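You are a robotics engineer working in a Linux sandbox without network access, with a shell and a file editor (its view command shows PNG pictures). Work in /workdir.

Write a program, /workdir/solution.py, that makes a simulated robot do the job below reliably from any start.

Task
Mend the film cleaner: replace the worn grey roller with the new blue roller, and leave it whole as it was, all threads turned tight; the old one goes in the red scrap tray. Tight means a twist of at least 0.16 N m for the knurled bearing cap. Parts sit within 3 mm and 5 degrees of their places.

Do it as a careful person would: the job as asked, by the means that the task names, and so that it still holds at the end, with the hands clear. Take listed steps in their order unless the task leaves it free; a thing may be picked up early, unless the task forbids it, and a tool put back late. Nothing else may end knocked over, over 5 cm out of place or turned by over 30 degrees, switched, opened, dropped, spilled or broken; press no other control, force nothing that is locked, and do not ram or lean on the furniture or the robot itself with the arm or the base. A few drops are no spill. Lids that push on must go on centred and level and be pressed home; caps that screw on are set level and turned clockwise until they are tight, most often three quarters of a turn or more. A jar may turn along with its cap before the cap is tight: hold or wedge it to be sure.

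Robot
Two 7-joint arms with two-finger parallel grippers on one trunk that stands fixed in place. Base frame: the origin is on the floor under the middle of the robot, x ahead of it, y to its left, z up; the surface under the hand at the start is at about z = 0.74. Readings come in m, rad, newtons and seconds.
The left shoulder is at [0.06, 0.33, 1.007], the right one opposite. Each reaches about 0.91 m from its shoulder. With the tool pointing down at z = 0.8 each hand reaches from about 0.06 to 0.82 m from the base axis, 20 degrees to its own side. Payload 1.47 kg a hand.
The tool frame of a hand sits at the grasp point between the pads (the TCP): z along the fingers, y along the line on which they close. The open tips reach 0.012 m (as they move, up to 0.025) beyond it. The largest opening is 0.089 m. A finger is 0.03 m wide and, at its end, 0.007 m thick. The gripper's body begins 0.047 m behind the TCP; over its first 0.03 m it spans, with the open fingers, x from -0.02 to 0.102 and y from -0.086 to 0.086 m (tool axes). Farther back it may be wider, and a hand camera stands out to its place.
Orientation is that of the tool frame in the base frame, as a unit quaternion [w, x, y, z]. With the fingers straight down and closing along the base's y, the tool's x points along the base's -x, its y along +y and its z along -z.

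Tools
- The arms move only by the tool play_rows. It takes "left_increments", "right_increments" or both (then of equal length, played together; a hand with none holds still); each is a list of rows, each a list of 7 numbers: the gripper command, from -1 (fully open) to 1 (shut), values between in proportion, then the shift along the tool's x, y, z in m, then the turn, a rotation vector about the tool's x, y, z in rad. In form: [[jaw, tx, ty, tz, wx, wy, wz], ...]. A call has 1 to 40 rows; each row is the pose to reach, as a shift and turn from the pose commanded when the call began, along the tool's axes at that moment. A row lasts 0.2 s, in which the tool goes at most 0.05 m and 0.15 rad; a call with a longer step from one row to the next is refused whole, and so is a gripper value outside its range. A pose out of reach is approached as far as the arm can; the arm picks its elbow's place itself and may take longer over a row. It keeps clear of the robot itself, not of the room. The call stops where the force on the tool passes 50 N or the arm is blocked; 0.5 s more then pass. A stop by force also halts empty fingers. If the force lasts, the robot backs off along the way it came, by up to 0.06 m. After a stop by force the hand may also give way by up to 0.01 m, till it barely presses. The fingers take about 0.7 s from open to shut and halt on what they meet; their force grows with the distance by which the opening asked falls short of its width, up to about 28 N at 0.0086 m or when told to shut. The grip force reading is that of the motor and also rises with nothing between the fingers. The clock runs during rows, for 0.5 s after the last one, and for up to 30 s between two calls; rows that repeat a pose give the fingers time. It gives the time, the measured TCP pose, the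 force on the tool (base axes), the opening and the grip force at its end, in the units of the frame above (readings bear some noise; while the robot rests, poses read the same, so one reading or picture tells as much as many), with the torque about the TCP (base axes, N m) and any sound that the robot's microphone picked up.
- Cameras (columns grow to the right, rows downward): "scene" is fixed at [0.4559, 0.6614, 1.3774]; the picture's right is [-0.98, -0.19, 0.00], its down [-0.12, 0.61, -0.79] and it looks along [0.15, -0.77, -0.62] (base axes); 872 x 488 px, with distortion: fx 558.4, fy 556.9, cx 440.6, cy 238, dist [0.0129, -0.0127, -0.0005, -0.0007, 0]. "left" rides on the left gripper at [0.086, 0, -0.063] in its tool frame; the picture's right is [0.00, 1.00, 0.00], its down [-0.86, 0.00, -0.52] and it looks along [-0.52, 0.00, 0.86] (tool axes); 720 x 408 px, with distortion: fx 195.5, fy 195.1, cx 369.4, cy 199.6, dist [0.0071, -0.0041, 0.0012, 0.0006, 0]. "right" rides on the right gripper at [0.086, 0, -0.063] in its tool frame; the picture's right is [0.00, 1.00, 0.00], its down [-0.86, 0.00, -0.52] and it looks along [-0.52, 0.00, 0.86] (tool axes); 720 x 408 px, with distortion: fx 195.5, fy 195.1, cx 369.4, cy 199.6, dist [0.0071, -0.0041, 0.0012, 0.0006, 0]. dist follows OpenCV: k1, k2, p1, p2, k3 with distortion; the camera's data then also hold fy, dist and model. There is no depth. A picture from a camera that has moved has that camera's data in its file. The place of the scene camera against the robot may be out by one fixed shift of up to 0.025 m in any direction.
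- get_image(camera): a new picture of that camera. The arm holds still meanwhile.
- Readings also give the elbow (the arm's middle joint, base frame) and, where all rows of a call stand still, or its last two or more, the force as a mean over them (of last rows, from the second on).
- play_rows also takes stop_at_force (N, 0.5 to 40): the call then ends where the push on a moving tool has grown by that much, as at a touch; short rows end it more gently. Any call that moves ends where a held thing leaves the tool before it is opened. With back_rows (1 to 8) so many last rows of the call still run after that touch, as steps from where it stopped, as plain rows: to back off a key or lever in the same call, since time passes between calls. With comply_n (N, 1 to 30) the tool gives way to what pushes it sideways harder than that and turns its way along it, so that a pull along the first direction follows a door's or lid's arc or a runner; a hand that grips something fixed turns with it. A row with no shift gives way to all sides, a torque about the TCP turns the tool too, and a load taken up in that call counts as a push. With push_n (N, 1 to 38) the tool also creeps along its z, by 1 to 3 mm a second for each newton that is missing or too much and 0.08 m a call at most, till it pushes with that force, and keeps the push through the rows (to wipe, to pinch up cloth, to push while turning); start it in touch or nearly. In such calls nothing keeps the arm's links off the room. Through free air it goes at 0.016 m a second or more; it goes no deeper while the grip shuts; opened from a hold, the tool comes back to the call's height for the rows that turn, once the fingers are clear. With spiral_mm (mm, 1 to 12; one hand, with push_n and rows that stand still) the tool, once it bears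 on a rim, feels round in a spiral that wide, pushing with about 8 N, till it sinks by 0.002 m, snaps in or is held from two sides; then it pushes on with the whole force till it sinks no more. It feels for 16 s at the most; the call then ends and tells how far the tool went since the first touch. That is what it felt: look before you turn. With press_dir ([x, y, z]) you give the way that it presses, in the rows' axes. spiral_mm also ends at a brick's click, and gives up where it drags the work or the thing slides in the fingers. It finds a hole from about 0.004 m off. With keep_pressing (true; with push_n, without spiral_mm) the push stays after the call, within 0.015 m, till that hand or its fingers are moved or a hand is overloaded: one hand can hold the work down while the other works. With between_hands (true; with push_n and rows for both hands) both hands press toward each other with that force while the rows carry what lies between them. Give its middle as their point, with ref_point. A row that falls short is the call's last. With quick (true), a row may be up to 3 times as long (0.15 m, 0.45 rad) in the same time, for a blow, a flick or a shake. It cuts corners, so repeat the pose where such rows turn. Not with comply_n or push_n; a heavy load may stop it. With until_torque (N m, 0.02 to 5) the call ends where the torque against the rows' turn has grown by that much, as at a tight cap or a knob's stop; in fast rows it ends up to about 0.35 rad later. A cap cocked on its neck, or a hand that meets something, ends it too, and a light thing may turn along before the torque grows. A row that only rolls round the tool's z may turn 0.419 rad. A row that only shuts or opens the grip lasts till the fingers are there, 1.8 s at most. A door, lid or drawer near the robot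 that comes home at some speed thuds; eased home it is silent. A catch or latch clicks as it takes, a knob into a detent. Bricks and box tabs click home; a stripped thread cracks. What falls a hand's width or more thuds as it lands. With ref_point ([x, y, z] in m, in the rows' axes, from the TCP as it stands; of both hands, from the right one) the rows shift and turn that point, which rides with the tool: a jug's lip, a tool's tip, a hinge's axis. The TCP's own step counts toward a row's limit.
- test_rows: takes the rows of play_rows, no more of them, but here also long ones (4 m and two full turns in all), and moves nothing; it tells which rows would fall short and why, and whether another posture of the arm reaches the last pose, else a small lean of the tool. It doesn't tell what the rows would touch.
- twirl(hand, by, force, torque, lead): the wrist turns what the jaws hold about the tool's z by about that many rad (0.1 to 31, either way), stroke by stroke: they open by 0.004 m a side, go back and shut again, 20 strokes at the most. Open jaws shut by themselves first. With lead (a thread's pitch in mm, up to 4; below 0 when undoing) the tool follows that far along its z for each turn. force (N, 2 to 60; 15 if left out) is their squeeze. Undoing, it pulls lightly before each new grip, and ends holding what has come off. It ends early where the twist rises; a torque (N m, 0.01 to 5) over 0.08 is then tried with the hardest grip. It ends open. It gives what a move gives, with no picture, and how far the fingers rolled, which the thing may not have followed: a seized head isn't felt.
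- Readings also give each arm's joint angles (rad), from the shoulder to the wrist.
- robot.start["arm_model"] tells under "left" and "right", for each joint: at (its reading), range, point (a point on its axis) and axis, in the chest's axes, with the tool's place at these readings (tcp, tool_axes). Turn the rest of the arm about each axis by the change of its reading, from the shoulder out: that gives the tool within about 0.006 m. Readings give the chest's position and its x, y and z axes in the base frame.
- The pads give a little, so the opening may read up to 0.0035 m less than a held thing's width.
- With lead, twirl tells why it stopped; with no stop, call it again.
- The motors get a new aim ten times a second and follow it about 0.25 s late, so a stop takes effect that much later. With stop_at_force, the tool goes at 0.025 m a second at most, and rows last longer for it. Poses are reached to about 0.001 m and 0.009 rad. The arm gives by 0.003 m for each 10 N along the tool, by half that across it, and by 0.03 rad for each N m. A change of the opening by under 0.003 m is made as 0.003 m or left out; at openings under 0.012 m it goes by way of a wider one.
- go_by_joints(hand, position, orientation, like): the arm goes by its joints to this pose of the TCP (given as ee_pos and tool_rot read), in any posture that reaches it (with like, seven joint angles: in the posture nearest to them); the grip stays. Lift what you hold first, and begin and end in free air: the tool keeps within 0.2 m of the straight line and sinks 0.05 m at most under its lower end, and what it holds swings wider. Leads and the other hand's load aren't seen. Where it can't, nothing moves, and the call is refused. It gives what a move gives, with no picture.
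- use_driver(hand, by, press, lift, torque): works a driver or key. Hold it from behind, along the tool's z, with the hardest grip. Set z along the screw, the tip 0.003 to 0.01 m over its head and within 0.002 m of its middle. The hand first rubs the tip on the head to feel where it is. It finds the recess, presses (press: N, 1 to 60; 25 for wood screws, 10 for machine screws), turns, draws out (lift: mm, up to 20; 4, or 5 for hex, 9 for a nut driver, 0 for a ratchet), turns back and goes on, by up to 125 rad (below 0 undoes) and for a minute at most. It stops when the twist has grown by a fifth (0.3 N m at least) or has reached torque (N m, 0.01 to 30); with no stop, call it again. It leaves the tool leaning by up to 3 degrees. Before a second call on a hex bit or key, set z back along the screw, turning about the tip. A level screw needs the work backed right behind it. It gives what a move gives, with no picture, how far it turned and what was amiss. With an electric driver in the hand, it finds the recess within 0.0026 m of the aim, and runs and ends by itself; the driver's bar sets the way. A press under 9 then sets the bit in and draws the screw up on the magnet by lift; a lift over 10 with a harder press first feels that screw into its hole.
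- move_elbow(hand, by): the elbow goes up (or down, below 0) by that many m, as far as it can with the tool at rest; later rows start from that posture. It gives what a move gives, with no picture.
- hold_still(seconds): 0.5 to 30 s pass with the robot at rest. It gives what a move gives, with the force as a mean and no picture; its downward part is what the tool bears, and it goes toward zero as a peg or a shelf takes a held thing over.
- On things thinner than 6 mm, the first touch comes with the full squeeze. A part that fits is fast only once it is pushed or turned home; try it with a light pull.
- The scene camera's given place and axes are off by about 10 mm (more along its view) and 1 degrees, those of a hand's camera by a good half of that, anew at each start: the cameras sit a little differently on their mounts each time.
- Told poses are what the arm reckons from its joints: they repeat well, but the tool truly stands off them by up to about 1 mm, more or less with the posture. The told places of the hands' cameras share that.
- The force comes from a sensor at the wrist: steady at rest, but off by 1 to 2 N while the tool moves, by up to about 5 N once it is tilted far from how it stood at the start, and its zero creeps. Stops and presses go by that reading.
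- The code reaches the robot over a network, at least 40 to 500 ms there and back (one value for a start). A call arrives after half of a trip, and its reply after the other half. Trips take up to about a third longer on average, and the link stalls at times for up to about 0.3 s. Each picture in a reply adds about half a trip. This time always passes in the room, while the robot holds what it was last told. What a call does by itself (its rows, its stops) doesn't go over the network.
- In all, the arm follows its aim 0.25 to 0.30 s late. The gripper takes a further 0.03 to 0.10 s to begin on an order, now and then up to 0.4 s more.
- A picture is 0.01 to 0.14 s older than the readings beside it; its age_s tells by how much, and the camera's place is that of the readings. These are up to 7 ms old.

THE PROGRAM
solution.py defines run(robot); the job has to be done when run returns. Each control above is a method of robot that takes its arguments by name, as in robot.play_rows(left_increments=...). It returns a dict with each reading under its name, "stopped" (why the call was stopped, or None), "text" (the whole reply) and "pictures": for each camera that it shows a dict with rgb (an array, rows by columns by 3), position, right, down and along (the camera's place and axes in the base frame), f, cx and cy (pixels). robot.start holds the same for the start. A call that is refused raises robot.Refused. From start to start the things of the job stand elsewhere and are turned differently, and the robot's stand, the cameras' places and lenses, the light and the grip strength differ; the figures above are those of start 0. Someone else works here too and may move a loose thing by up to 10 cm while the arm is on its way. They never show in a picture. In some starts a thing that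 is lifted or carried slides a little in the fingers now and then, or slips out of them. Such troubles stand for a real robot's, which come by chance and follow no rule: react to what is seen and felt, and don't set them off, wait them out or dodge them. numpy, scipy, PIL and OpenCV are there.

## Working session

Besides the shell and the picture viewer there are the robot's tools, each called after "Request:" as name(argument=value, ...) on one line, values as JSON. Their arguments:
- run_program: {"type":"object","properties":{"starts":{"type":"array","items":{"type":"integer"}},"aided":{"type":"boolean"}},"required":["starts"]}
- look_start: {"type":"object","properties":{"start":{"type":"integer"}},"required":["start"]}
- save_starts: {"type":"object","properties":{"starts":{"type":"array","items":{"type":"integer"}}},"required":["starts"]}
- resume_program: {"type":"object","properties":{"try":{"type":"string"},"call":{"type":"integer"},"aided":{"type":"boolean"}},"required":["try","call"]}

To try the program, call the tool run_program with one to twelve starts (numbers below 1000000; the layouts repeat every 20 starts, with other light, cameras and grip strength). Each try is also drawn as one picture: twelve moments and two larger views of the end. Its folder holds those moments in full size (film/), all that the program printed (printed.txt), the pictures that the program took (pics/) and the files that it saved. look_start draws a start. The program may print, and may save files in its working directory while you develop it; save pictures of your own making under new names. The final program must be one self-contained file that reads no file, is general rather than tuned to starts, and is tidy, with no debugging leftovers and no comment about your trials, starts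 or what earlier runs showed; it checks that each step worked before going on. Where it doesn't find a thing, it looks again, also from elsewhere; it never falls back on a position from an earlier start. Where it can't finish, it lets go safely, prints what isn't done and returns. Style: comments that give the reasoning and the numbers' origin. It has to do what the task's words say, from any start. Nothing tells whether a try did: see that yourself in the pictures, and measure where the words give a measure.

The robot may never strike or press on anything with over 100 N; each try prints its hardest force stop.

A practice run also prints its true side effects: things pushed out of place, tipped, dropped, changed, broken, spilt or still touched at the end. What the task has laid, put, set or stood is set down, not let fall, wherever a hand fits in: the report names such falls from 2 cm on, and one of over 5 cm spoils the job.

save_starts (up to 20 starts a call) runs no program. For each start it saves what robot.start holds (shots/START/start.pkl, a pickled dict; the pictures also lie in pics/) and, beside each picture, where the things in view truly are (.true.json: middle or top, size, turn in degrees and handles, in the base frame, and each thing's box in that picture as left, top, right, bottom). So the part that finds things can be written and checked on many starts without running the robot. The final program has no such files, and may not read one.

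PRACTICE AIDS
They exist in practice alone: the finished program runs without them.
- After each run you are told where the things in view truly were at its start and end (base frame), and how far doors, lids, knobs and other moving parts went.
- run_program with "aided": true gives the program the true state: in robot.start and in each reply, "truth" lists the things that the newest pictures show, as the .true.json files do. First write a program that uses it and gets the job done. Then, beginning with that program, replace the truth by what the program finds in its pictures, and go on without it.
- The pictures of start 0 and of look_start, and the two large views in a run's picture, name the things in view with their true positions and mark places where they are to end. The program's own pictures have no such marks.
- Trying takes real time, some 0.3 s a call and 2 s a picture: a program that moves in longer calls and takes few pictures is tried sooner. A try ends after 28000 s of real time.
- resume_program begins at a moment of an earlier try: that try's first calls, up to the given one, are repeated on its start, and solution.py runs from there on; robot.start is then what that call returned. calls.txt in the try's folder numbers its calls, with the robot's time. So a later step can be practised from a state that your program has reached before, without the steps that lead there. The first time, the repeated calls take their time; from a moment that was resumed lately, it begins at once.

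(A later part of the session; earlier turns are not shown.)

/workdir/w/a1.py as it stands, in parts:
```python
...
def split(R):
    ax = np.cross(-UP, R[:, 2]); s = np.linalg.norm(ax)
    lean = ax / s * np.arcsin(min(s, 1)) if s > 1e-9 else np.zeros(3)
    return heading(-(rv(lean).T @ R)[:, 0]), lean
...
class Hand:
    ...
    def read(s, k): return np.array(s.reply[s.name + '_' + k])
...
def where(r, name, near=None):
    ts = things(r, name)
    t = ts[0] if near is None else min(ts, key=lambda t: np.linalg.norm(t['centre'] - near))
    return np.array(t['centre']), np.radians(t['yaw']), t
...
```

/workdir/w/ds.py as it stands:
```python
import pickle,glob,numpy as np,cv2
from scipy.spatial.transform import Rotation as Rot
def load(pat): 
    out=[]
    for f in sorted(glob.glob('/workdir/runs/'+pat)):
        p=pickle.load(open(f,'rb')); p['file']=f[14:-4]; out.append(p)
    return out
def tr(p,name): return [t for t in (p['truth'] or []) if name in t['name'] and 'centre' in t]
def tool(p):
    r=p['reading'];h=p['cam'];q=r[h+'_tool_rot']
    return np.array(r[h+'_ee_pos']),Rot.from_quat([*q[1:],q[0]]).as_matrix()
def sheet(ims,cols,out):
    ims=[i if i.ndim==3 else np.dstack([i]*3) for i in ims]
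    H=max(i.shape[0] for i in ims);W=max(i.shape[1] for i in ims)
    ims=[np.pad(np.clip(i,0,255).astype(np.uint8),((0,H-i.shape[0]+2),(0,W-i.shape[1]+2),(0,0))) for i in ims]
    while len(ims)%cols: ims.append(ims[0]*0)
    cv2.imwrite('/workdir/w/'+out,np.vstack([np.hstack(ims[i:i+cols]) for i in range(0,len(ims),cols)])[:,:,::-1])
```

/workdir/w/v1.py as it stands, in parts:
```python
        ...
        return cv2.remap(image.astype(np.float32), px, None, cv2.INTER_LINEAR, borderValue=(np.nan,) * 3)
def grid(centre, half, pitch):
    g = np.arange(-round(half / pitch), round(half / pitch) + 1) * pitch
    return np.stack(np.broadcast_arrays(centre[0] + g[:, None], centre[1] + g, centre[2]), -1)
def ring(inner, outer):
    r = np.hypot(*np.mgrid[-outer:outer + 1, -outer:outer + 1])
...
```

View /workdir/w/m.png

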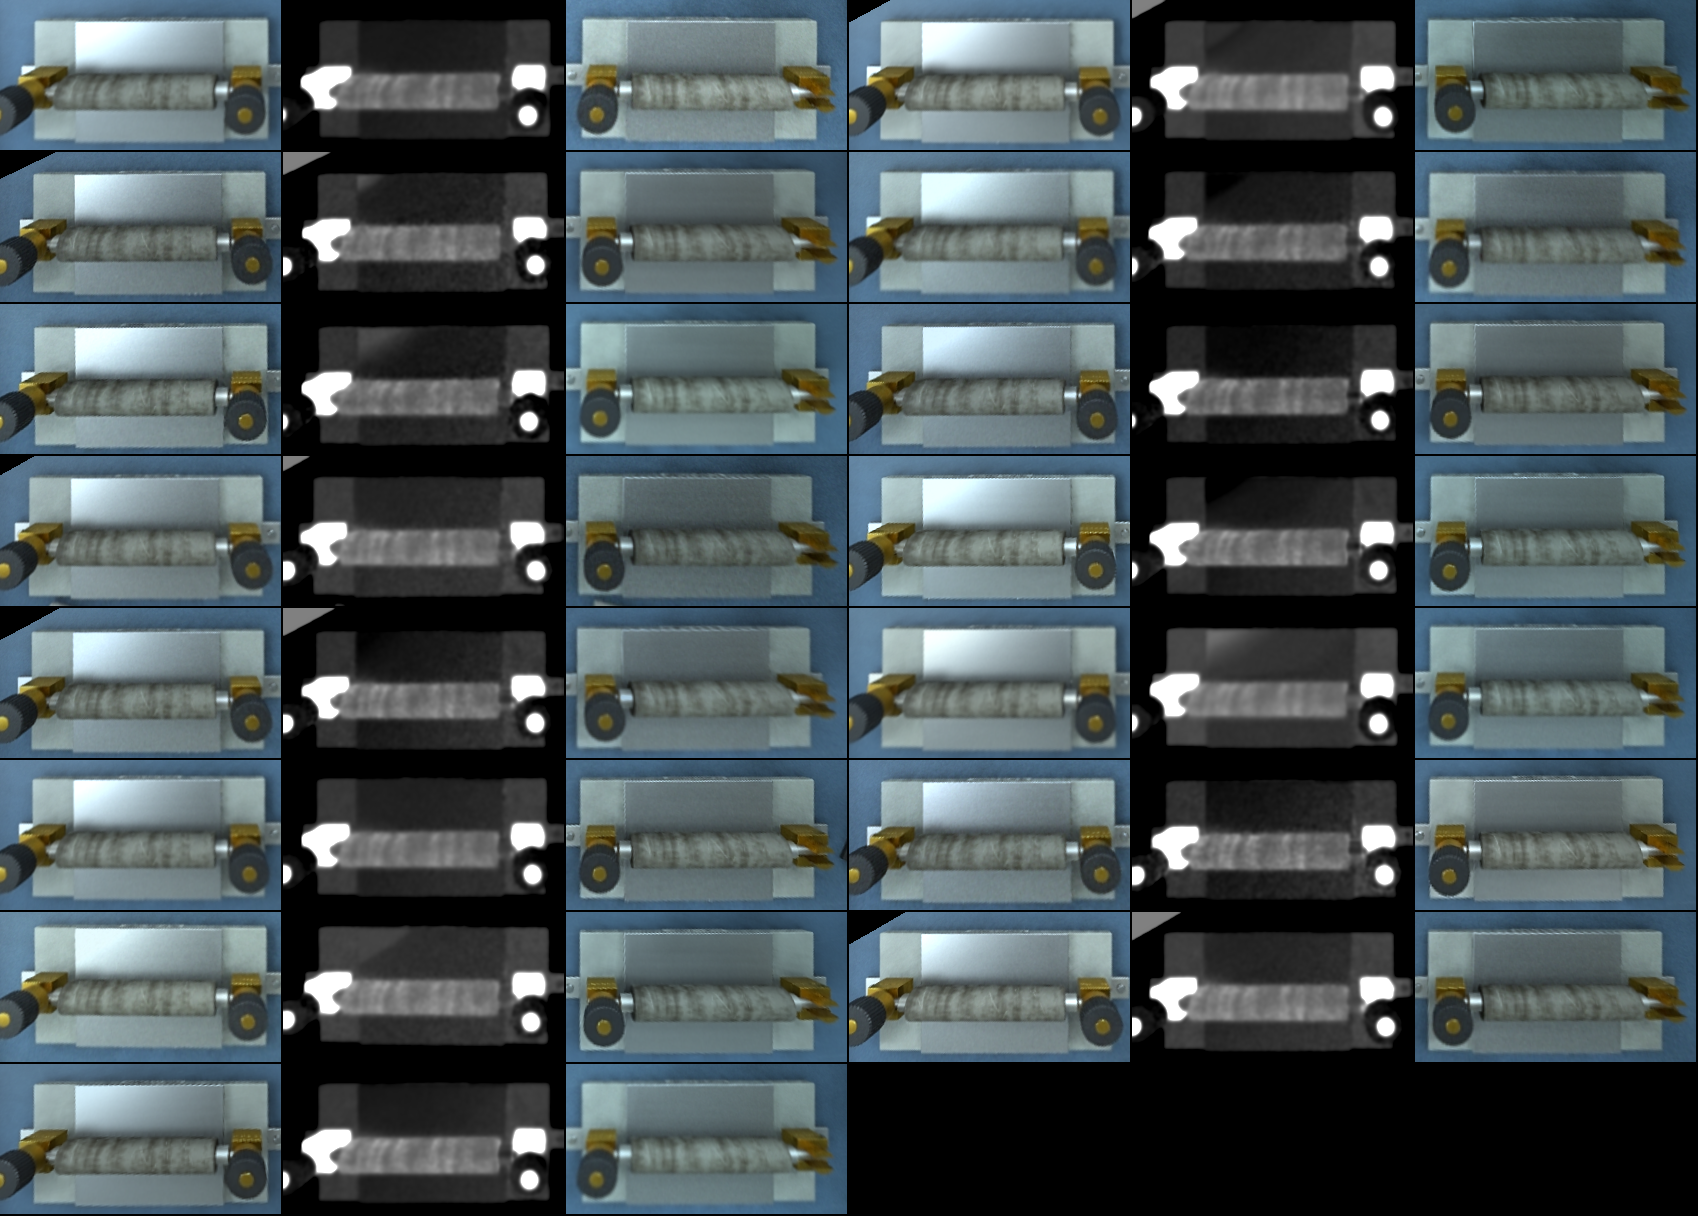

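```bash
cd /workdir/w; cat > s1_see.py <<'E'
"""Mend the film cleaner: swap its worn grey roller for the new blue one.

The roller's axle lies in two slotted studs, each closed by a knurled screw cap. Each hand
unscrews the cap on its side and stands it on the table. The grey roller is laid in the red
tray, the blue one in the slots, and each cap is screwed tight on its own stud again.

Everything is found with the hands' cameras, which are first calibrated on the brass dot that
marks the middle of a cap; heights and the studs' axes are then felt. A step that fails its
check is begun anew by looking for its thing. Units are m, rad, N and N m, in the base frame.
"""
from itertools import combinations

import cv2
import numpy as np
from scipy import ndimage
from scipy.optimize import least_squares
from scipy.spatial.transform import Rotation

TAU = 2 * np.pi
UP = np.array([0.0, 0.0, 1.0])

# The parts' sizes, measured on the parts.
CAP_SPACING = 0.21
CAP_WIDTH, CAP_HEIGHT, DOT_RADIUS = 0.035, 0.030, 0.0058
CAP_TOP = 0.069                     # a tight cap's top over the table
PITCH, TURNS = 0.0015, 3            # the caps' thread
ON_THREAD = PITCH * TURNS           # a cap stands this much higher on the start of its thread,
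ON_RIM = 0.0095                     # and this much when it has landed on the stud's rim
AXLE_HEIGHT = 0.033                 # a fitted roller's axis over the table
ROLLER_RADIUS, ROLLER_LENGTH = 0.016, 0.149     # the coloured sleeve alone
AXLE_LENGTH = 0.238
TRAY_LENGTH, TRAY_WIDTH, TRAY_HEIGHT, TRAY_FLOOR = 0.28, 0.10, 0.028, 0.004


# ---------------------------------------------------------------- geometry

def unit(v):
    return v / np.linalg.norm(v, axis=-1, keepdims=True)


def level(angle):
    """The level direction(s) of that heading."""
    return np.stack([np.cos(angle), np.sin(angle), np.zeros_like(angle)], -1)


def heading(v):
    return float(np.arctan2(v[1], v[0]))


def spokes(count):
    return level(np.arange(count) * TAU / count)


def at(point, z):
    return np.array([point[0], point[1], z])


def apart(a, b):
    """Distance as seen from above."""
    return float(np.hypot(a[0] - b[0], a[1] - b[1]))


def nearest(things, point, within):
    things = [thing for thing in things if apart(thing, point) < within]
    return min(things, key=lambda thing: apart(thing, point), default=None)


def crossing(eye_a, point_a, eye_b, point_b):
    """Where two lines of sight come closest, and by how much they miss each other."""
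    ways = np.column_stack([point_a - eye_a, eye_b - point_b])
    s, t = np.linalg.lstsq(ways, eye_b - eye_a, rcond=None)[0]
    a, b = eye_a + s * ways[:, 0], eye_b - t * ways[:, 1]
    return (a + b) / 2, np.linalg.norm(a - b)


def grid(centre, half):
    """A level square of points, 1 mm apart."""
    steps = np.arange(-half, half, 0.001)
    return np.stack(np.broadcast_arrays(centre[0] + steps[:, None], centre[1] + steps, centre[2]), -1)


def ring(inner, outer):
    radius = np.hypot(*np.mgrid[-outer:outer + 1, -outer:outer + 1])
    return ((radius >= inner) & (radius <= outer)).astype(np.uint8)


# ---------------------------------------------------------------- seeing

class View:
    """A picture with its camera. `mount` corrects the camera's told pose (a shift and a
    rotation vector in its own axes), `gain` its brightness and colour cast."""

    def __init__(self, picture, mount, gain=1.0):
        self.picture, self.gain = picture, gain
        told = Rotation.from_matrix(np.column_stack([picture[k] for k in ("right", "down", "along")]))
        self.eye = picture["position"] + told.apply(mount[:3])
        self.axes = (told * Rotation.from_rotvec(mount[3:])).as_matrix()
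        self.focal = np.array([picture["f"], picture.get("fy", picture["f"])])
        self.middle = np.array([picture["cx"], picture["cy"]])
        self.size = np.array(picture["rgb"].shape[1::-1])

    def rgb(self):
        return (self.picture["rgb"] * self.gain).astype(np.float32)

    def distort(self, xy):
        k1, k2, p1, p2, k3 = self.picture.get("dist", np.zeros(5))
        x, y = xy[..., 0], xy[..., 1]
        r2 = x * x + y * y
        radial = 1 + r2 * (k1 + r2 * (k2 + r2 * k3))
        return np.stack([x * radial + 2 * p1 * x * y + p2 * (r2 + 2 * x * x),
                         y * radial + 2 * p2 * x * y + p1 * (r2 + 2 * y * y)], -1)

    def project(self, points):
        local = (points - self.eye) @ self.axes
        limit = 0.6 * self.size / self.focal        # the lens model holds only near the picture
        xy = np.clip(local[..., :2] / np.maximum(local[..., 2:], 1e-4), -limit, limit)
        return self.distort(xy) * self.focal + self.middle

    def rays(self, pixels):
        xy = seen = (pixels - self.middle) / self.focal
        for _ in range(8):
            xy = xy + seen - self.distort(xy)
        return unit(np.concatenate([xy, np.ones_like(xy[..., :1])], -1) @ self.axes.T)

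    def on_plane(self, pixels, z):
        rays = self.rays(pixels)
        return self.eye + rays * (z - self.eye[2]) / np.minimum(rays[..., 2:], -0.01)

    def sample(self, points):
        """The colours at a 2-D array of points; NaN outside the picture."""
        pixels = self.project(points).astype(np.float32)
        return cv2.remap(self.rgb(), pixels, None, cv2.INTER_LINEAR, borderValue=(np.nan,) * 3)


def find_dots(view, around, reach):
    """The caps' dots within `reach` of a point, taken to lie at that point's height.

    Seen from straight above, a dot is brighter and yellower than the whole ring of dark knob
    11 to 12 mm from its middle. Both are ratios, so the light doesn't matter."""
    points = grid(around, reach + 0.014)
    rgb = view.sample(points)
    log = np.log(cv2.GaussianBlur(np.nan_to_num(rgb), (0, 0), 1.2) + 10)
    red, yellow, knob = log[..., 0], log[..., 0] - log[..., 2], ring(11, 12)
    brighter = cv2.erode(red, ring(0, 2)) - cv2.dilate(red, knob)
    yellower = cv2.dilate(yellow, ring(0, 5)) - cv2.dilate(yellow, knob)
    in_view = cv2.dilate(np.isnan(rgb[..., 0]).astype(np.uint8), knob) == 0
    score = np.where((brighter > 0.1) & (yellower > 0.05) & in_view, brighter + yellower, 0)
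    peaks = (score > 0.45) & (score == ndimage.maximum_filter(score, 25))
    dots = [centre_dot(view, point) for point in points[peaks]]
    return [dot for dot in dots if dot is not None]


def centre_dot(view, dot):
    """The middle of the dot's edge, traced on spokes; None unless it is round and of its size."""
    ways, radii = spokes(36), np.arange(0.002, 0.0105, 0.00025)
    for _ in range(3):
        red = view.sample(dot + ways[:, None] * radii[:, None])[..., 0]
        fall = -ndimage.gaussian_filter1d(red, 1.5, axis=1, order=1, mode="nearest")
        weight = np.maximum(fall - fall.max(1, keepdims=True) / 2, 1e-9)
        edge = weight @ radii / weight.sum(1)
        shift = 2 * edge @ ways / len(ways)
        if not np.linalg.norm(shift) < DOT_RADIUS:
            return None
        dot = dot + shift
    is_round = np.std(edge - ways @ shift) < 0.0008
    return dot if is_round and 0.7 < edge.mean() / DOT_RADIUS < 1.3 else None


def calibrate(sightings, dot, height_doubt):
    """The camera's mount and a dot's place from (picture, pixel) sightings of that dot.

    Each term is divided by its expected size: 6 mm and half a degree for the mount, as the
    cameras' data say, and 0.2 mm plus 1 mrad for a line of sight."""
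    def misfit(x):
        terms = [x[:3] / 0.006, x[3:6] / 0.009, (x[6:] - dot) / [0.03, 0.03, height_doubt]]
        for picture, pixel in sightings:
            view = View(picture, x[:6])
            line = x[6:] - view.eye
            terms.append(np.cross(view.rays(pixel), line) / (0.0002 + 0.001 * np.linalg.norm(line)))
        return np.concatenate(terms)
    x = least_squares(misfit, np.r_[np.zeros(6), dot], loss="soft_l1", x_scale=0.005).x
    return x[:6], x[6:]


def outlines(view, colour):
    """The convex outlines, in pixels, of the patches of a colour.

    With the worn roller balanced to a grey of 120, each measure is about 2 on its thing and 0
    or less on the table (itself bluish) and on the cleaner's plate (a colder grey)."""
    r, g, b = cv2.split(cv2.GaussianBlur(view.rgb(), (0, 0), 1.5 if colour == "grey" else 0.7))
    if colour == "blue":
        measure = (b - 1.37 * g) / 34
    elif colour == "red":
        measure = (r - 1.6 * g) / 30
    else:
        tint = np.hypot(np.log((r + 5) / (b + 5)) - 0.04, np.log((r + 5) / (g + 5)) - 0.02)
        measure = np.where(g > 50, np.maximum(3 - tint / 0.065, 0), 0).astype(np.float32)
    # Thin fringes between other colours don't count. A blurred edge lies halfway between the
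    # values on its two sides, however deep the shade.
    solid = cv2.dilate(cv2.erode(measure, ring(0, 2)), ring(0, 4)) > 1
    halfway = (cv2.dilate(measure, ring(0, 3)) + cv2.erode(measure, ring(0, 3))) / 2
    mask = (solid & (measure > np.clip(halfway, 0.2, 1.2))).astype(np.uint8)
    patches = cv2.findContours(mask, cv2.RETR_LIST, cv2.CHAIN_APPROX_SIMPLE)[0]
    return [cv2.convexHull(p)[:, 0].astype(float) for p in patches if cv2.contourArea(p, True) < -150]


def roller_shape(pose):
    """The rims of a roller's sleeve; a pose is x, y, z, heading and slope."""
    axis = np.cos(pose[4]) * level(pose[3]) + np.sin(pose[4]) * UP
    side = level(pose[3] + TAU / 4)
    rim = pose[:3] + ROLLER_RADIUS * spokes(48)[:, :2] @ [side, np.cross(axis, side)]
    return np.vstack([rim + axis * ROLLER_LENGTH / 2, rim - axis * ROLLER_LENGTH / 2])


def tray_shape(pose):
    """The tray's rounded corners at its rim and, a little drawn in, at its foot."""
    points = [[x * (TRAY_LENGTH / 2 - 0.012), y * (TRAY_WIDTH / 2 - 0.012), z] + radius * spokes(16)
              for x in (-1, 1) for y in (-1, 1) for z, radius in ((0, 0.012), (-TRAY_HEIGHT, 0.007))]
    return pose[:3] + Rotation.from_rotvec(pose[3] * UP).apply(np.vstack(points))


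def fit_shape(view, outline, shape, length, z, doubt):
    """The pose in which a long convex shape casts that outline, and the misfit in m.

    Outline and shape must reach equally far in each direction of the picture, save where the
    picture's edge cuts the outline. `doubt` says how freely height and slope may vary."""
    corners = cv2.boxPoints(cv2.minAreaRect(view.on_plane(outline, z)[:, :2].astype(np.float32)))
    long_side = max(corners[1] - corners[0], corners[2] - corners[1], key=np.linalg.norm)
    guess = np.array([*corners.mean(0), z, heading(long_side), 0.0])
    if not 0.7 < np.linalg.norm(long_side) / length < 1.8:
        return guess, np.inf
    ends = view.project(guess[:3] + np.outer([0.05, -0.05], level(guess[3])))
    ways = level(heading(ends[1] - ends[0]) + np.arange(72) * TAU / 72)[:, :2].T
    outermost = outline[(outline @ ways).argmax(0)]
    ways = ways[:, np.all((outermost > 2) & (outermost < view.size - 3), axis=1)]
    if ways.shape[1] < 45:
        return guess, np.inf
    reach = (outline @ ways).max(0) + 0.3       # an outline runs through its pixels' middles
    scale = np.array([0.03, 0.03, doubt[0], 0.2, doubt[1]])

    def misfit(x):
        return np.r_[(view.project(shape(guess + x * scale)) @ ways).max(0) - reach, x / 2]
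    fit = least_squares(misfit, np.zeros(5), loss="soft_l1")
    pose = guess + fit.x * scale
    return pose, np.sqrt(np.mean(fit.fun ** 2)) * np.linalg.norm(pose[:3] - view.eye) / view.focal[0]


def find_rollers(view, colour, z):
    """The poses of the rollers of that colour whose axis is within 0.03 m of the height z."""
    fits = [fit_shape(view, outline, roller_shape, ROLLER_LENGTH, z, (0.005, 0.03))
            for outline in outlines(view, colour)]
    return [pose for pose, misfit in fits if misfit < 0.003 and abs(pose[2] - z) < 0.03]


def find_trays(view, z):
    """The poses of red trays with the rim at height z. A held roller cuts one's picture in two."""
    parts = outlines(view, "red")
    fits = [fit_shape(view, outline, tray_shape, TRAY_LENGTH, z, (0.001, 0.0))
            for outline in parts + [np.vstack(pair) for pair in combinations(parts, 2)]]
    return [pose for pose, misfit in fits if misfit < 0.005]
E
cat > t6.py <<'E'
from ds import *; from s1_see import *
import s1_see as S
np.set_printoptions(suppress=True,linewidth=200,precision=1)
M=pickle.load(open('mounts.pkl','rb'))
runs=sorted(set(k[0] for k in M))
G={};tab=[]
for run in runs:
  for h in 'lr':
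    p=load(run+f'/p_*_{h}_c1.pkl')[0]; g=np.array(tr(load(run+'/p_00*')[0],'grey')[0]['centre'])
    v=View(p,M[run,h]); s=v.sample((g+np.outer(np.linspace(-.05,.05,100),[0,1,0]))[None])[0]
    G[run,h]=120/np.median(s,0); tab.append(np.nanmedian(v.sample(grid(at(g,0.74)-[0.13,0,0],0.02)).reshape(-1,3),0)*G[run,h])
pickle.dump(G,open('gains.pkl','wb'))
tab=np.array(tab); print('table',np.nanpercentile(np.c_[tab,100*tab[:,2]/tab[:,1]],[0,50,100],axis=0))
for col,tags in (('blue',['findblue','nearblue','bluegrip','blueup','blueover','bluein']),('grey',['c1','grey','greygrip','greyup','scrapped']),('tray',['r_c1','grey','greyup','scrapped'])):
 for tag in tags:
  E=[];fp=[];miss=[]
  for run in runs:
    for p in load(run+f'/p_*_{tag}.pkl'):
        if not tr(p,col): continue
        t=tr(p,col)[0]; c=np.array(t['centre']); tp,R=tool(p); h=p['cam'][0]
        v=View(p,M[run,h],G[run,h])
        if col=='tray':
            c[2]=0.768; parts=outlines(v,'red'); fits=[fit_shape(v,o,tray_shape,TRAY_LENGTH,c[2],(0.001,0)) for o in parts+[np.vstack(q) for q in combinations(parts,2)]]
        else: fits=[fit_shape(v,o,roller_shape,ROLLER_LENGTH,c[2],(0.005,0.03)) for o in outlines(v,col)]
        ok=[f for f in fits if apart(f[0],c)<0.02 and f[1]<0.01]
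        fp+=[round(f[1]*1e3,1) for f in fits if apart(f[0],c)>0.02 and f[1]<0.005 and abs(f[0][2]-c[2])<0.03]
        if not ok: miss.append(run[9:]); continue
        x,m=min(ok,key=lambda f:f[1])
        E.append(np.r_[R.T@(x[:3]-c),(x[3]-np.radians(t['yaw'])+np.pi/2)%np.pi-np.pi/2,x[4]*np.sign(level(x[3])@R[:,0]),m]*1e3)
  print(f'{col} {tag:9s}',len(E),np.mean(E,0),np.std(E,0),'max',np.max(E,0)[-1].round(1) if E else 0,'miss',miss,'fp',sorted(map(float,fp))[:6])
E
time python t6.py
```

```text
table [[ 71.1  94.6 124.3 129.4]
 [ 82.8 108.8 142.6 131.3]
 [ 92.  120.  158.5 135. ]]
blue findblue  15 [ -0.6  -0.7   3.4   0.3 -50.2   0.4] [ 1.1  1.1  1.1  5.9 17.1  0.1] max 0.6 miss [] fp []
blue nearblue  15 [ -1.3   0.1   4.7  -9.7 -71.    0.5] [ 1.6  1.4  5.  17.4 78.8  0.3] max 1.3 miss [] fp []
blue bluegrip  0 nan nan max 0 miss ['13', '16', '2', '1', '10', '11', '12', '14', '18', '19', '3', '4', '5', '6', '9'] fp []
blue blueup    1 [  1.1  -0.4  15.4 -14.  279.5   2.2] [0. 0. 0. 0. 0. 0.] max 2.2 miss ['13', '16', '2', '1', '10', '11', '14', '18', '19', '3', '4', '5', '6', '9'] fp []
blue blueover  1 [-1.7 -0.5  0.4  2.2 -6.4  0.4] [0. 0. 0. 0. 0. 0.] max 0.4 miss ['16', '2', '1', '10', '11', '12', '14', '18', '19', '3', '4', '5', '6', '9'] fp [2.2]
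blue bluein    14 [ -1.9   0.3   4.2   4.  -20.7   0.5] [ 1.1  2.   2.7  8.1 38.4  0.4] max 1.7 miss [] fp []
grey c1        10 [  3.3   1.7  -7.9  79.  176.2   2.3] [  2.6   9.8   7.6 142.  158.8   0.8] max 3.5 miss ['13', '13', '2', '1', '10', '11', '11', '12', '12', '14', '14', '19', '19', '3', '3', '4', '4', '5', '6', '9'] fp [1.1, 1.4, 1.7, 1.8, 2.2, 2.4]
grey grey      5 [  17.7   -2.4  -11.9    9.9 -228.5    2.3] [  2.    2.3  17.9  18.5 260.4   0.7] max 3.2 miss ['13', '16', '1', '10', '11', '14', '19', '5', '6', '9'] fp [2.7, 3.1, 3.3, 3.3, 3.4, 3.5]
grey greygrip  2 [  17.7   -2.7    1.1    8.  -179.1    2.1] [ 1.7  1.2  0.3  4.  49.5  0.3] max 2.4 miss ['13', '16', '1', '10', '11', '12', '14', '18', '19', '3', '4', '6', '9'] fp [2.0, 2.4, 2.4, 2.7, 2.8, 3.1]
grey greyup    6 [   7.5    1.     6.4  -15.7 -169.4    2.3] [  4.5   1.5  10.4  23.7 157.4   0.9] max 3.0 miss ['2', '10', '12', '18', '19', '3', '4', '6', '9'] fp [1.6, 1.6, 1.7, 1.9, 2.0, 2.4]
grey scrapped  8 [   9.7   -0.6    3.    -7.  -337.1    3.8] [  5.1   3.6   6.3  28.7 161.6   0.4] max 4.6 miss ['13', '10', '11', '19', '3', '5', '6'] fp [3.3]
tray r_c1      15 [ 0.1 -0.4  3.5  1.4  0.   1.1] [0.9 0.7 1.  5.  0.  0.6] max 2.8 miss [] fp []
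tray grey      0 nan nan max 0 miss ['13', '16', '2', '1', '10', '11', '12', '14', '18', '19', '3', '4', '5', '6', '9'] fp []
tray greyup    0 nan nan max 0 miss ['13', '16', '2', '1', '10', '11', '12', '14', '18', '19', '3', '4', '5', '6', '9'] fp []
tray scrapped  4 [-7.5 -3.6  7.1 40.6  0.   4.1] [ 7.4  4.3  3.8 30.2  0.   2.7] max 7.1 miss ['16', '1', '10', '11', '12', '18', '19', '3', '5', '6', '9'] fp [3.3]
numpy/_core/fromnumeric.py:3860: RuntimeWarning: Mean of empty slice.
  return _methods._mean(a, axis=axis, dtype=dtype,
numpy/_core/_methods.py:144: RuntimeWarning: invalid value encountered in scalar divide
  ret = ret.dtype.type(ret / rcount)
numpy/_core/_methods.py:222: RuntimeWarning: Degrees of freedom <= 0 for slice
  ret = _var(a, axis=axis, dtype=dtype, out=out, ddof=ddof,
numpy/_core/_methods.py:180: RuntimeWarning: invalid value encountered in divide
  arrmean = um.true_divide(arrmean, div, out=arrmean,
numpy/_core/_methods.py:214: RuntimeWarning: invalid value encountered in scalar divide
  ret = ret.dtype.type(ret / rcount)

real	0m6.959s
user	0m7.002s
sys	0m0.124s
```

```bash
cd /workdir/w; cat > t7.py <<'E'
from ds import *; from s1_see import *
import sys
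M=pickle.load(open('mounts.pkl','rb')); G=pickle.load(open('gains.pkl','rb'))
ims=[]
for run in sys.argv[1].split(','):
  run='007_start'+run
  for spec in sys.argv[2:]:
    col,tag=spec.split(':')
    p=load(run+f'/p_*_{tag}.pkl')[0]; h=p['cam'][0]; v=View(p,M[run,h],G[run,h])
    im=np.clip(v.rgb(),0,255).astype(np.uint8)
    for o in outlines(v,col): cv2.polylines(im,[o.astype(np.int32)],True,(0,255,0))
    ims.append(cv2.resize(im,None,fx=0.7,fy=0.7,interpolation=cv2.INTER_AREA))
sheet(ims,3,'m.png')
E
python t7.py 1,10 blue:blueover grey:r_c1 grey:grey grey:scrapped red:scrapped red:tray
```

```text
(no output)
```

View /workdir/w/m.png

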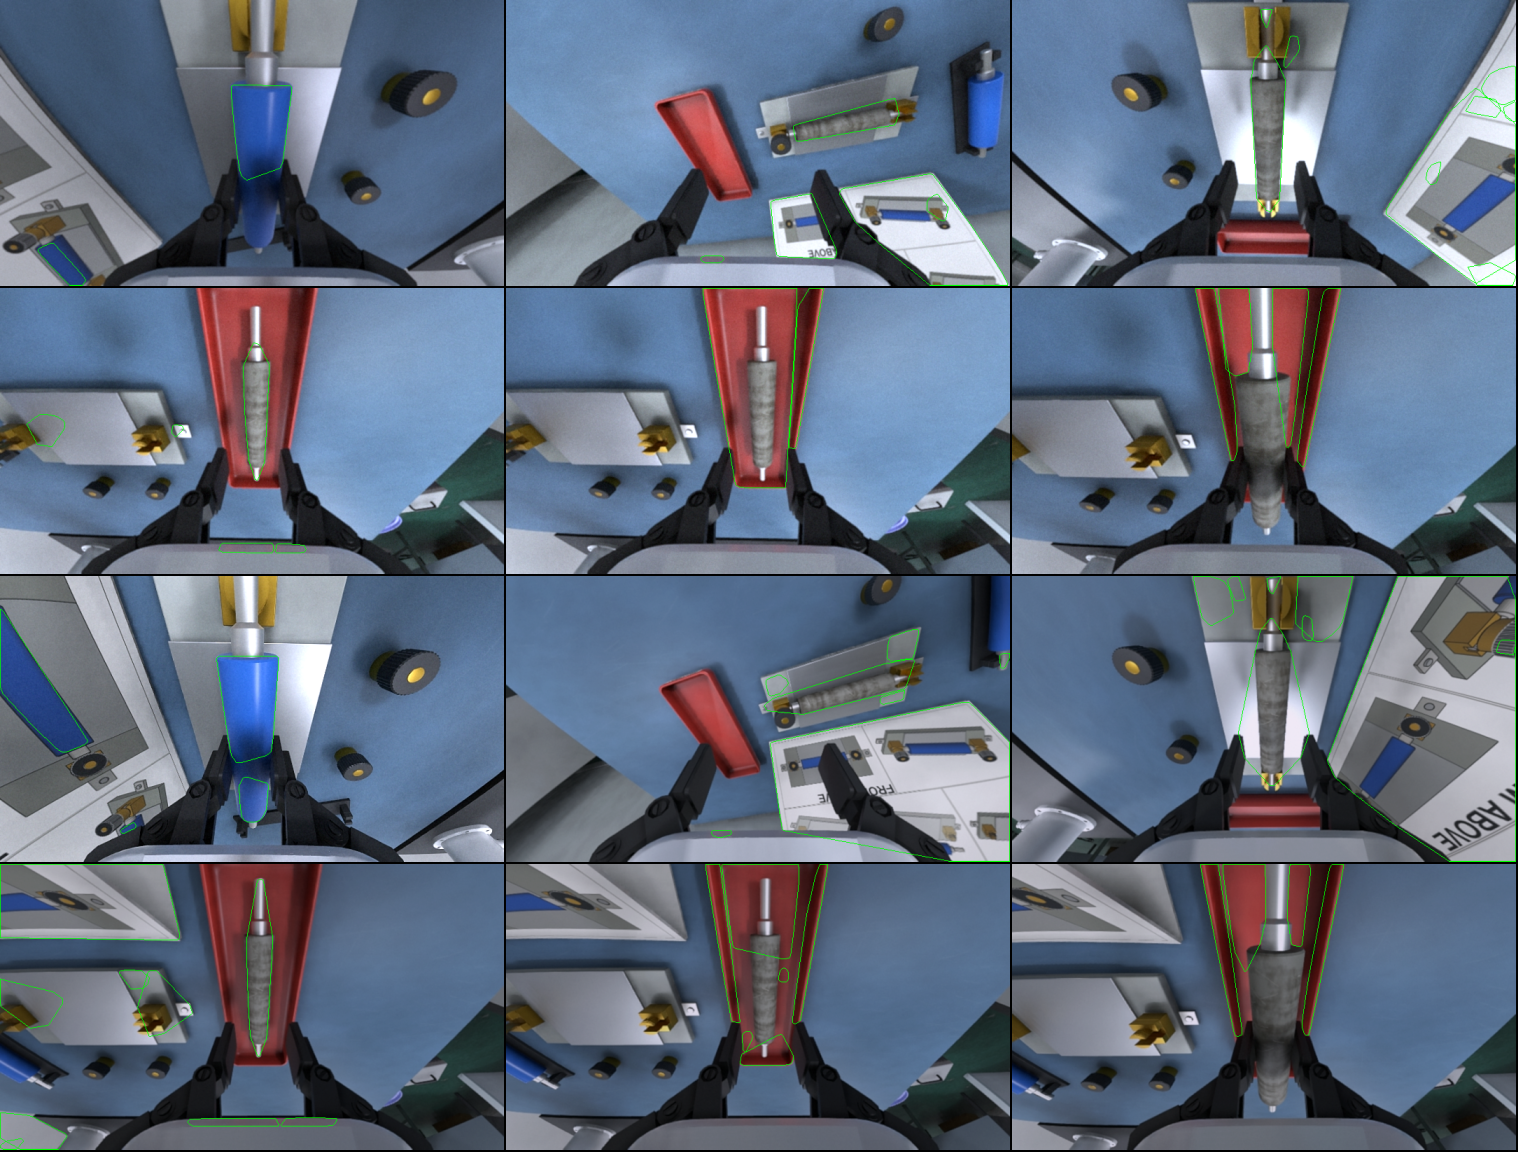

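```bash
cd /workdir/w; python - <<'E'
s=open('s1_see.py').read()
s=s[:s.index('def outlines(')]
s=s.replace("from itertools import combinations\n\n","")
s=s.replace('''def grid(centre, half):
    """A level square of points, 1 mm apart."""
    steps = np.arange(-half, half, 0.001)
''','''def grid(centre, half, pitch):
    """A level square of points."""
    steps = np.arange(-round(half / pitch), round(half / pitch) + 1) * pitch
''').replace("grid(around, reach + 0.014)","grid(around, reach + 0.014, 0.001)")
s+='''def blueness(rgb):
    """With the worn roller balanced to a grey of 120, this is 60 on the new roller in full
    light, 25 in the fingers' shade and 0 or less elsewhere, even on a bluish table."""
    return rgb[..., 2] - 1.35 * rgb[..., 1]


def likeness(rgb, colour):
    """From 0 to 1, how well each pixel suits the blue roller, the red tray or the grey roller."""
    r, g, b = np.moveaxis(rgb + 5, -1, 0)
    if colour == "blue":
        return np.clip((blueness(rgb) - 10) / 15, 0, 1)
    if colour == "red":                                 # g - b takes brass and wood out
        return np.clip((r - g - abs(g - b) - 15) / 25, 0, 1)
    # The cleaner's plate is a grey 0.13 colder than the roller's, its highlights are brighter.
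    tint = np.hypot(np.log(r / b) - 0.03, np.log(r / g) - 0.015)
    return np.clip((0.14 - tint) / 0.06, 0, 1) * (g > 45) * (g < 190)


def find_bars(view, colour, around, reach):
    """x, y, z and heading of each roller or tray of that colour near a point, taken to lie at
    that point's height. Seen from straight above, the colour has to fill the thing's rectangle
    and to be missing from a band round it; a perfect match scores 1, a half-hidden one 0.5."""
    is_tray = colour == "red"
    length, width = (TRAY_LENGTH, TRAY_WIDTH) if is_tray else (ROLLER_LENGTH, 2 * ROLLER_RADIUS)
    points = grid(around, reach + length / 2, 0.002)
    like = likeness(cv2.GaussianBlur(np.nan_to_num(view.sample(points)), (0, 0), 0.8), colour)
    offsets, angles, scores = grid(np.zeros(3), 0.65 * length, 0.002), np.arange(90) * np.pi / 90, []
    for angle in angles:
        beyond = np.maximum(abs(offsets @ level(angle)) - length / 2,
                            abs(offsets @ level(angle + TAU / 4)) - width / 2)
        inside = np.interp(beyond, [-0.004, 0], [1, 0])
        band = np.interp(beyond, [0, 0.004, 0.02], [0, 1, 0])
        scores.append(cv2.filter2D(like, -1, inside / inside.sum() - band / band.sum()))
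    best, angle = np.max(scores, 0), angles[np.argmax(scores, 0)]
    bars = []
    for peak in map(tuple, np.argwhere((best > 0.5) & (best == ndimage.maximum_filter(best, 41)))):
        centre, along = points[peak], level(angle[peak])
        if not is_tray:     # seen aslant, a roller's far end bulges out by half an ellipse
            slant = np.clip((centre - view.eye) @ along, -length / 2, length / 2) / (view.eye - centre)[2]
            centre = centre - along * slant * ROLLER_RADIUS * np.pi / 4
        bars.append(np.r_[centre, angle[peak], best[peak]])
    return bars


def fit_blue_roller(view, guess):
    """The blue roller's exact x, y, z, heading and slope near a guess of the first four, or None.

    Its outline and that of a cylinder of its size must reach equally far in each direction of
    the picture, which holds however much of its middle the fingers hide."""
    blue = cv2.GaussianBlur(blueness(view.rgb()), (0, 0), 0.8)
    solid = cv2.dilate(cv2.erode(blue, ring(0, 2)), ring(0, 4)) > 13
    halfway = (cv2.dilate(blue, ring(0, 3)) + cv2.erode(blue, ring(0, 3))) / 2      # a blurred edge
    pixels = np.argwhere(solid & (blue > np.clip(halfway, 5, 35)))[:, ::-1]
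    offsets = view.on_plane(pixels, guess[2]) - guess[:3]
    pixels = pixels[(abs(offsets @ level(guess[3])) < ROLLER_LENGTH)
                    & (abs(offsets @ level(guess[3] + TAU / 4)) < 2 * ROLLER_RADIUS)]
    if len(pixels) < 500:
        return None
    ends = view.project(guess[:3] + np.outer([0.05, -0.05], level(guess[3])))
    ways = level(heading(ends[1] - ends[0]) + np.arange(72) * TAU / 72)[:, :2].T
    reach = (pixels @ ways).max(0) + 0.3                # the edge lies beyond the pixels' middles
    doubt = np.array([0.02, 0.02, 0.01, 0.2, 0.05])

    def misfit(x):
        *centre, angle, slope = np.r_[guess[:4], 0] + x * doubt
        axis, side = np.cos(slope) * level(angle) + np.sin(slope) * UP, level(angle + TAU / 4)
        rim = centre + ROLLER_RADIUS * spokes(48)[:, :2] @ [side, np.cross(axis, side)]
        rims = np.vstack([rim + axis * ROLLER_LENGTH / 2, rim - axis * ROLLER_LENGTH / 2])
        return np.r_[(view.project(rims) @ ways).max(0) - reach, x]
    fit = least_squares(misfit, np.zeros(5), loss="soft_l1")
    return np.r_[np.r_[guess[:4], 0] + fit.x * doubt, np.mean(abs(fit.fun))]
'''
open('s1_see.py','w').write(s)
E
cat > t6.py <<'E'
from ds import *; from s1_see import *
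np.set_printoptions(suppress=True,linewidth=200,precision=1)
M=pickle.load(open('mounts.pkl','rb'));G=pickle.load(open('gains.pkl','rb'))
runs=sorted(set(k[0] for k in M))
for col,tags in (('blue',['findblue','nearblue','bluein']),('fit',['findblue','nearblue','bluegrip','blueup','blueover','bluein']),('grey',['r_c1','grey','greygrip','scrapped']),('tray',['r_c1','tray','scrapped'])):
 for tag in tags:
  E=[];fp=[];miss=[]
  for run in runs:
    for p in load(run+f'/p_*_{tag}.pkl'):
        nm={'fit':'blue'}.get(col,col)
        if not tr(p,nm): continue
        t=tr(p,nm)[0]; c=np.array(t['centre']); tp,R=tool(p); h=p['cam'][0]
        v=View(p,M[run,h],G[run,h])
        if col=='tray': c[2]=0.768
        if col=='fit':
            if apart(c,tp)>0.02: continue
            fits=[fit_blue_roller(v,np.r_[c+0.002,heading(R[:,0])])]
        else: fits=find_bars(v,{'tray':'red'}.get(col,col),c+[0.0007,0.0013,0],0.25)
        ok=[f for f in fits if apart(f,c)<0.04]
        fp+=[round(f[-1],2) for f in fits if apart(f,c)>0.04]
        if not ok: miss.append(run[9:]); continue
        x=ok[0]
        E.append(np.r_[R.T@(x[:3]-c),(x[3]-np.radians(t['yaw'])+np.pi/2)%np.pi-np.pi/2,x[4:]]*1e3)
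  if E: print(f'{col} {tag:9s}',len(E),np.mean(E,0),np.std(E,0),'range',np.min(E,0)[-1].round(),np.max(E,0)[-1].round(),'miss',miss,'fp',sorted(map(float,fp))[-6:])
  else: print(col,tag,'none')
E
time python t6.py
```

```text
blue findblue  15 [  2.8  -0.6  -0.    3.5 936.7] [ 1.3  1.2  0.  11.4  4.9] range 930.0 945.0 miss [] fp []
blue nearblue  15 [  7.6  -0.7  -0.    1.2 919.7] [ 1.8  0.9  0.  11.9  4.6] range 910.0 926.0 miss [] fp []
blue bluein    14 [  5.2   0.3   0.    1.2 896.2] [ 2.3  1.5  0.   4.5 81.3] range 638.0 937.0 miss [] fp [0.63, 0.66, 0.71, 0.76, 0.78, 0.79]
fit findblue  15 [ -0.5  -0.8   3.    1.1 -43.8 273.2] [ 1.1  1.1  1.1  5.5 15.5 31.7] range 196.0 318.0 miss [] fp []
fit nearblue  15 [ -0.2  -0.8   1.4   0.5 -27.5 395.4] [ 1.   0.8  0.8  5.5 10.4 77.3] range 304.0 613.0 miss [] fp []
fit bluegrip  15 [ -0.1  -0.8   0.8  -0.5 -10.8 504. ] [ 0.9  0.7  0.6  5.7  5.4 97.1] range 374.0 767.0 miss [] fp []
fit blueup    15 [ -0.2  -0.8   1.9   2.5   4.1 508.1] [  0.9   0.9   3.6   5.   67.1 328.7] range 318.0 1720.0 miss [] fp []
fit blueover  14 [ -1.3   0.    0.9   5.5 -11.6 431.6] [ 0.8  1.   0.6  5.   5.5 64.6] range 370.0 559.0 miss [] fp []
fit bluein    11 [ -1.4  -0.2   2.8   1.9 -30.3 259.1] [ 0.9  1.2  0.6  4.1  8.6 26.6] range 207.0 291.0 miss [] fp []
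grey r_c1      15 [ -1.6  -3.3  -0.   -4.7 726.6] [ 0.9  1.1  0.  11.9 43. ] range 643.0 781.0 miss [] fp [0.65, 0.65, 0.66, 0.67, 0.69, 0.71]
grey grey      15 [ -8.7  -0.1  -0.2   0.  883.2] [ 1.1  1.2  0.4  0.  10.6] range 854.0 900.0 miss [] fp [0.54, 0.54, 0.54, 0.57, 0.62, 0.63]
grey greygrip  15 [  4.    0.1  -0.1   0.  812.7] [12.3  1.   0.6  0.  25.9] range 752.0 855.0 miss [] fp [0.61, 0.61, 0.62, 0.62, 0.65, 0.66]
grey scrapped  15 [  1.4  -0.8   0.1   2.3 870.4] [ 3.1  8.6  0.2  8.7 65.4] range 657.0 904.0 miss [] fp [0.53, 0.55, 0.59]
tray r_c1      15 [  2.8   3.9   0.    0.  913.4] [ 1.3  0.9  0.   0.  22.5] range 866.0 946.0 miss [] fp []
tray tray      2 [-11.3   0.7  -0.2   0.  711.2] [ 2.   0.   0.2  0.  15.7] range 695.0 727.0 miss ['13', '16', '2', '1', '10', '11', '12', '14', '18', '19', '4', '5', '6'] fp []
tray scrapped  15 [ -8.4   0.3  -0.   -0.  720.6] [ 5.   0.8  0.1  6.4 73.2] range 654.0 903.0 miss [] fp []
real	1m16.504s
user	1m11.504s
sys	0m4.896s
```

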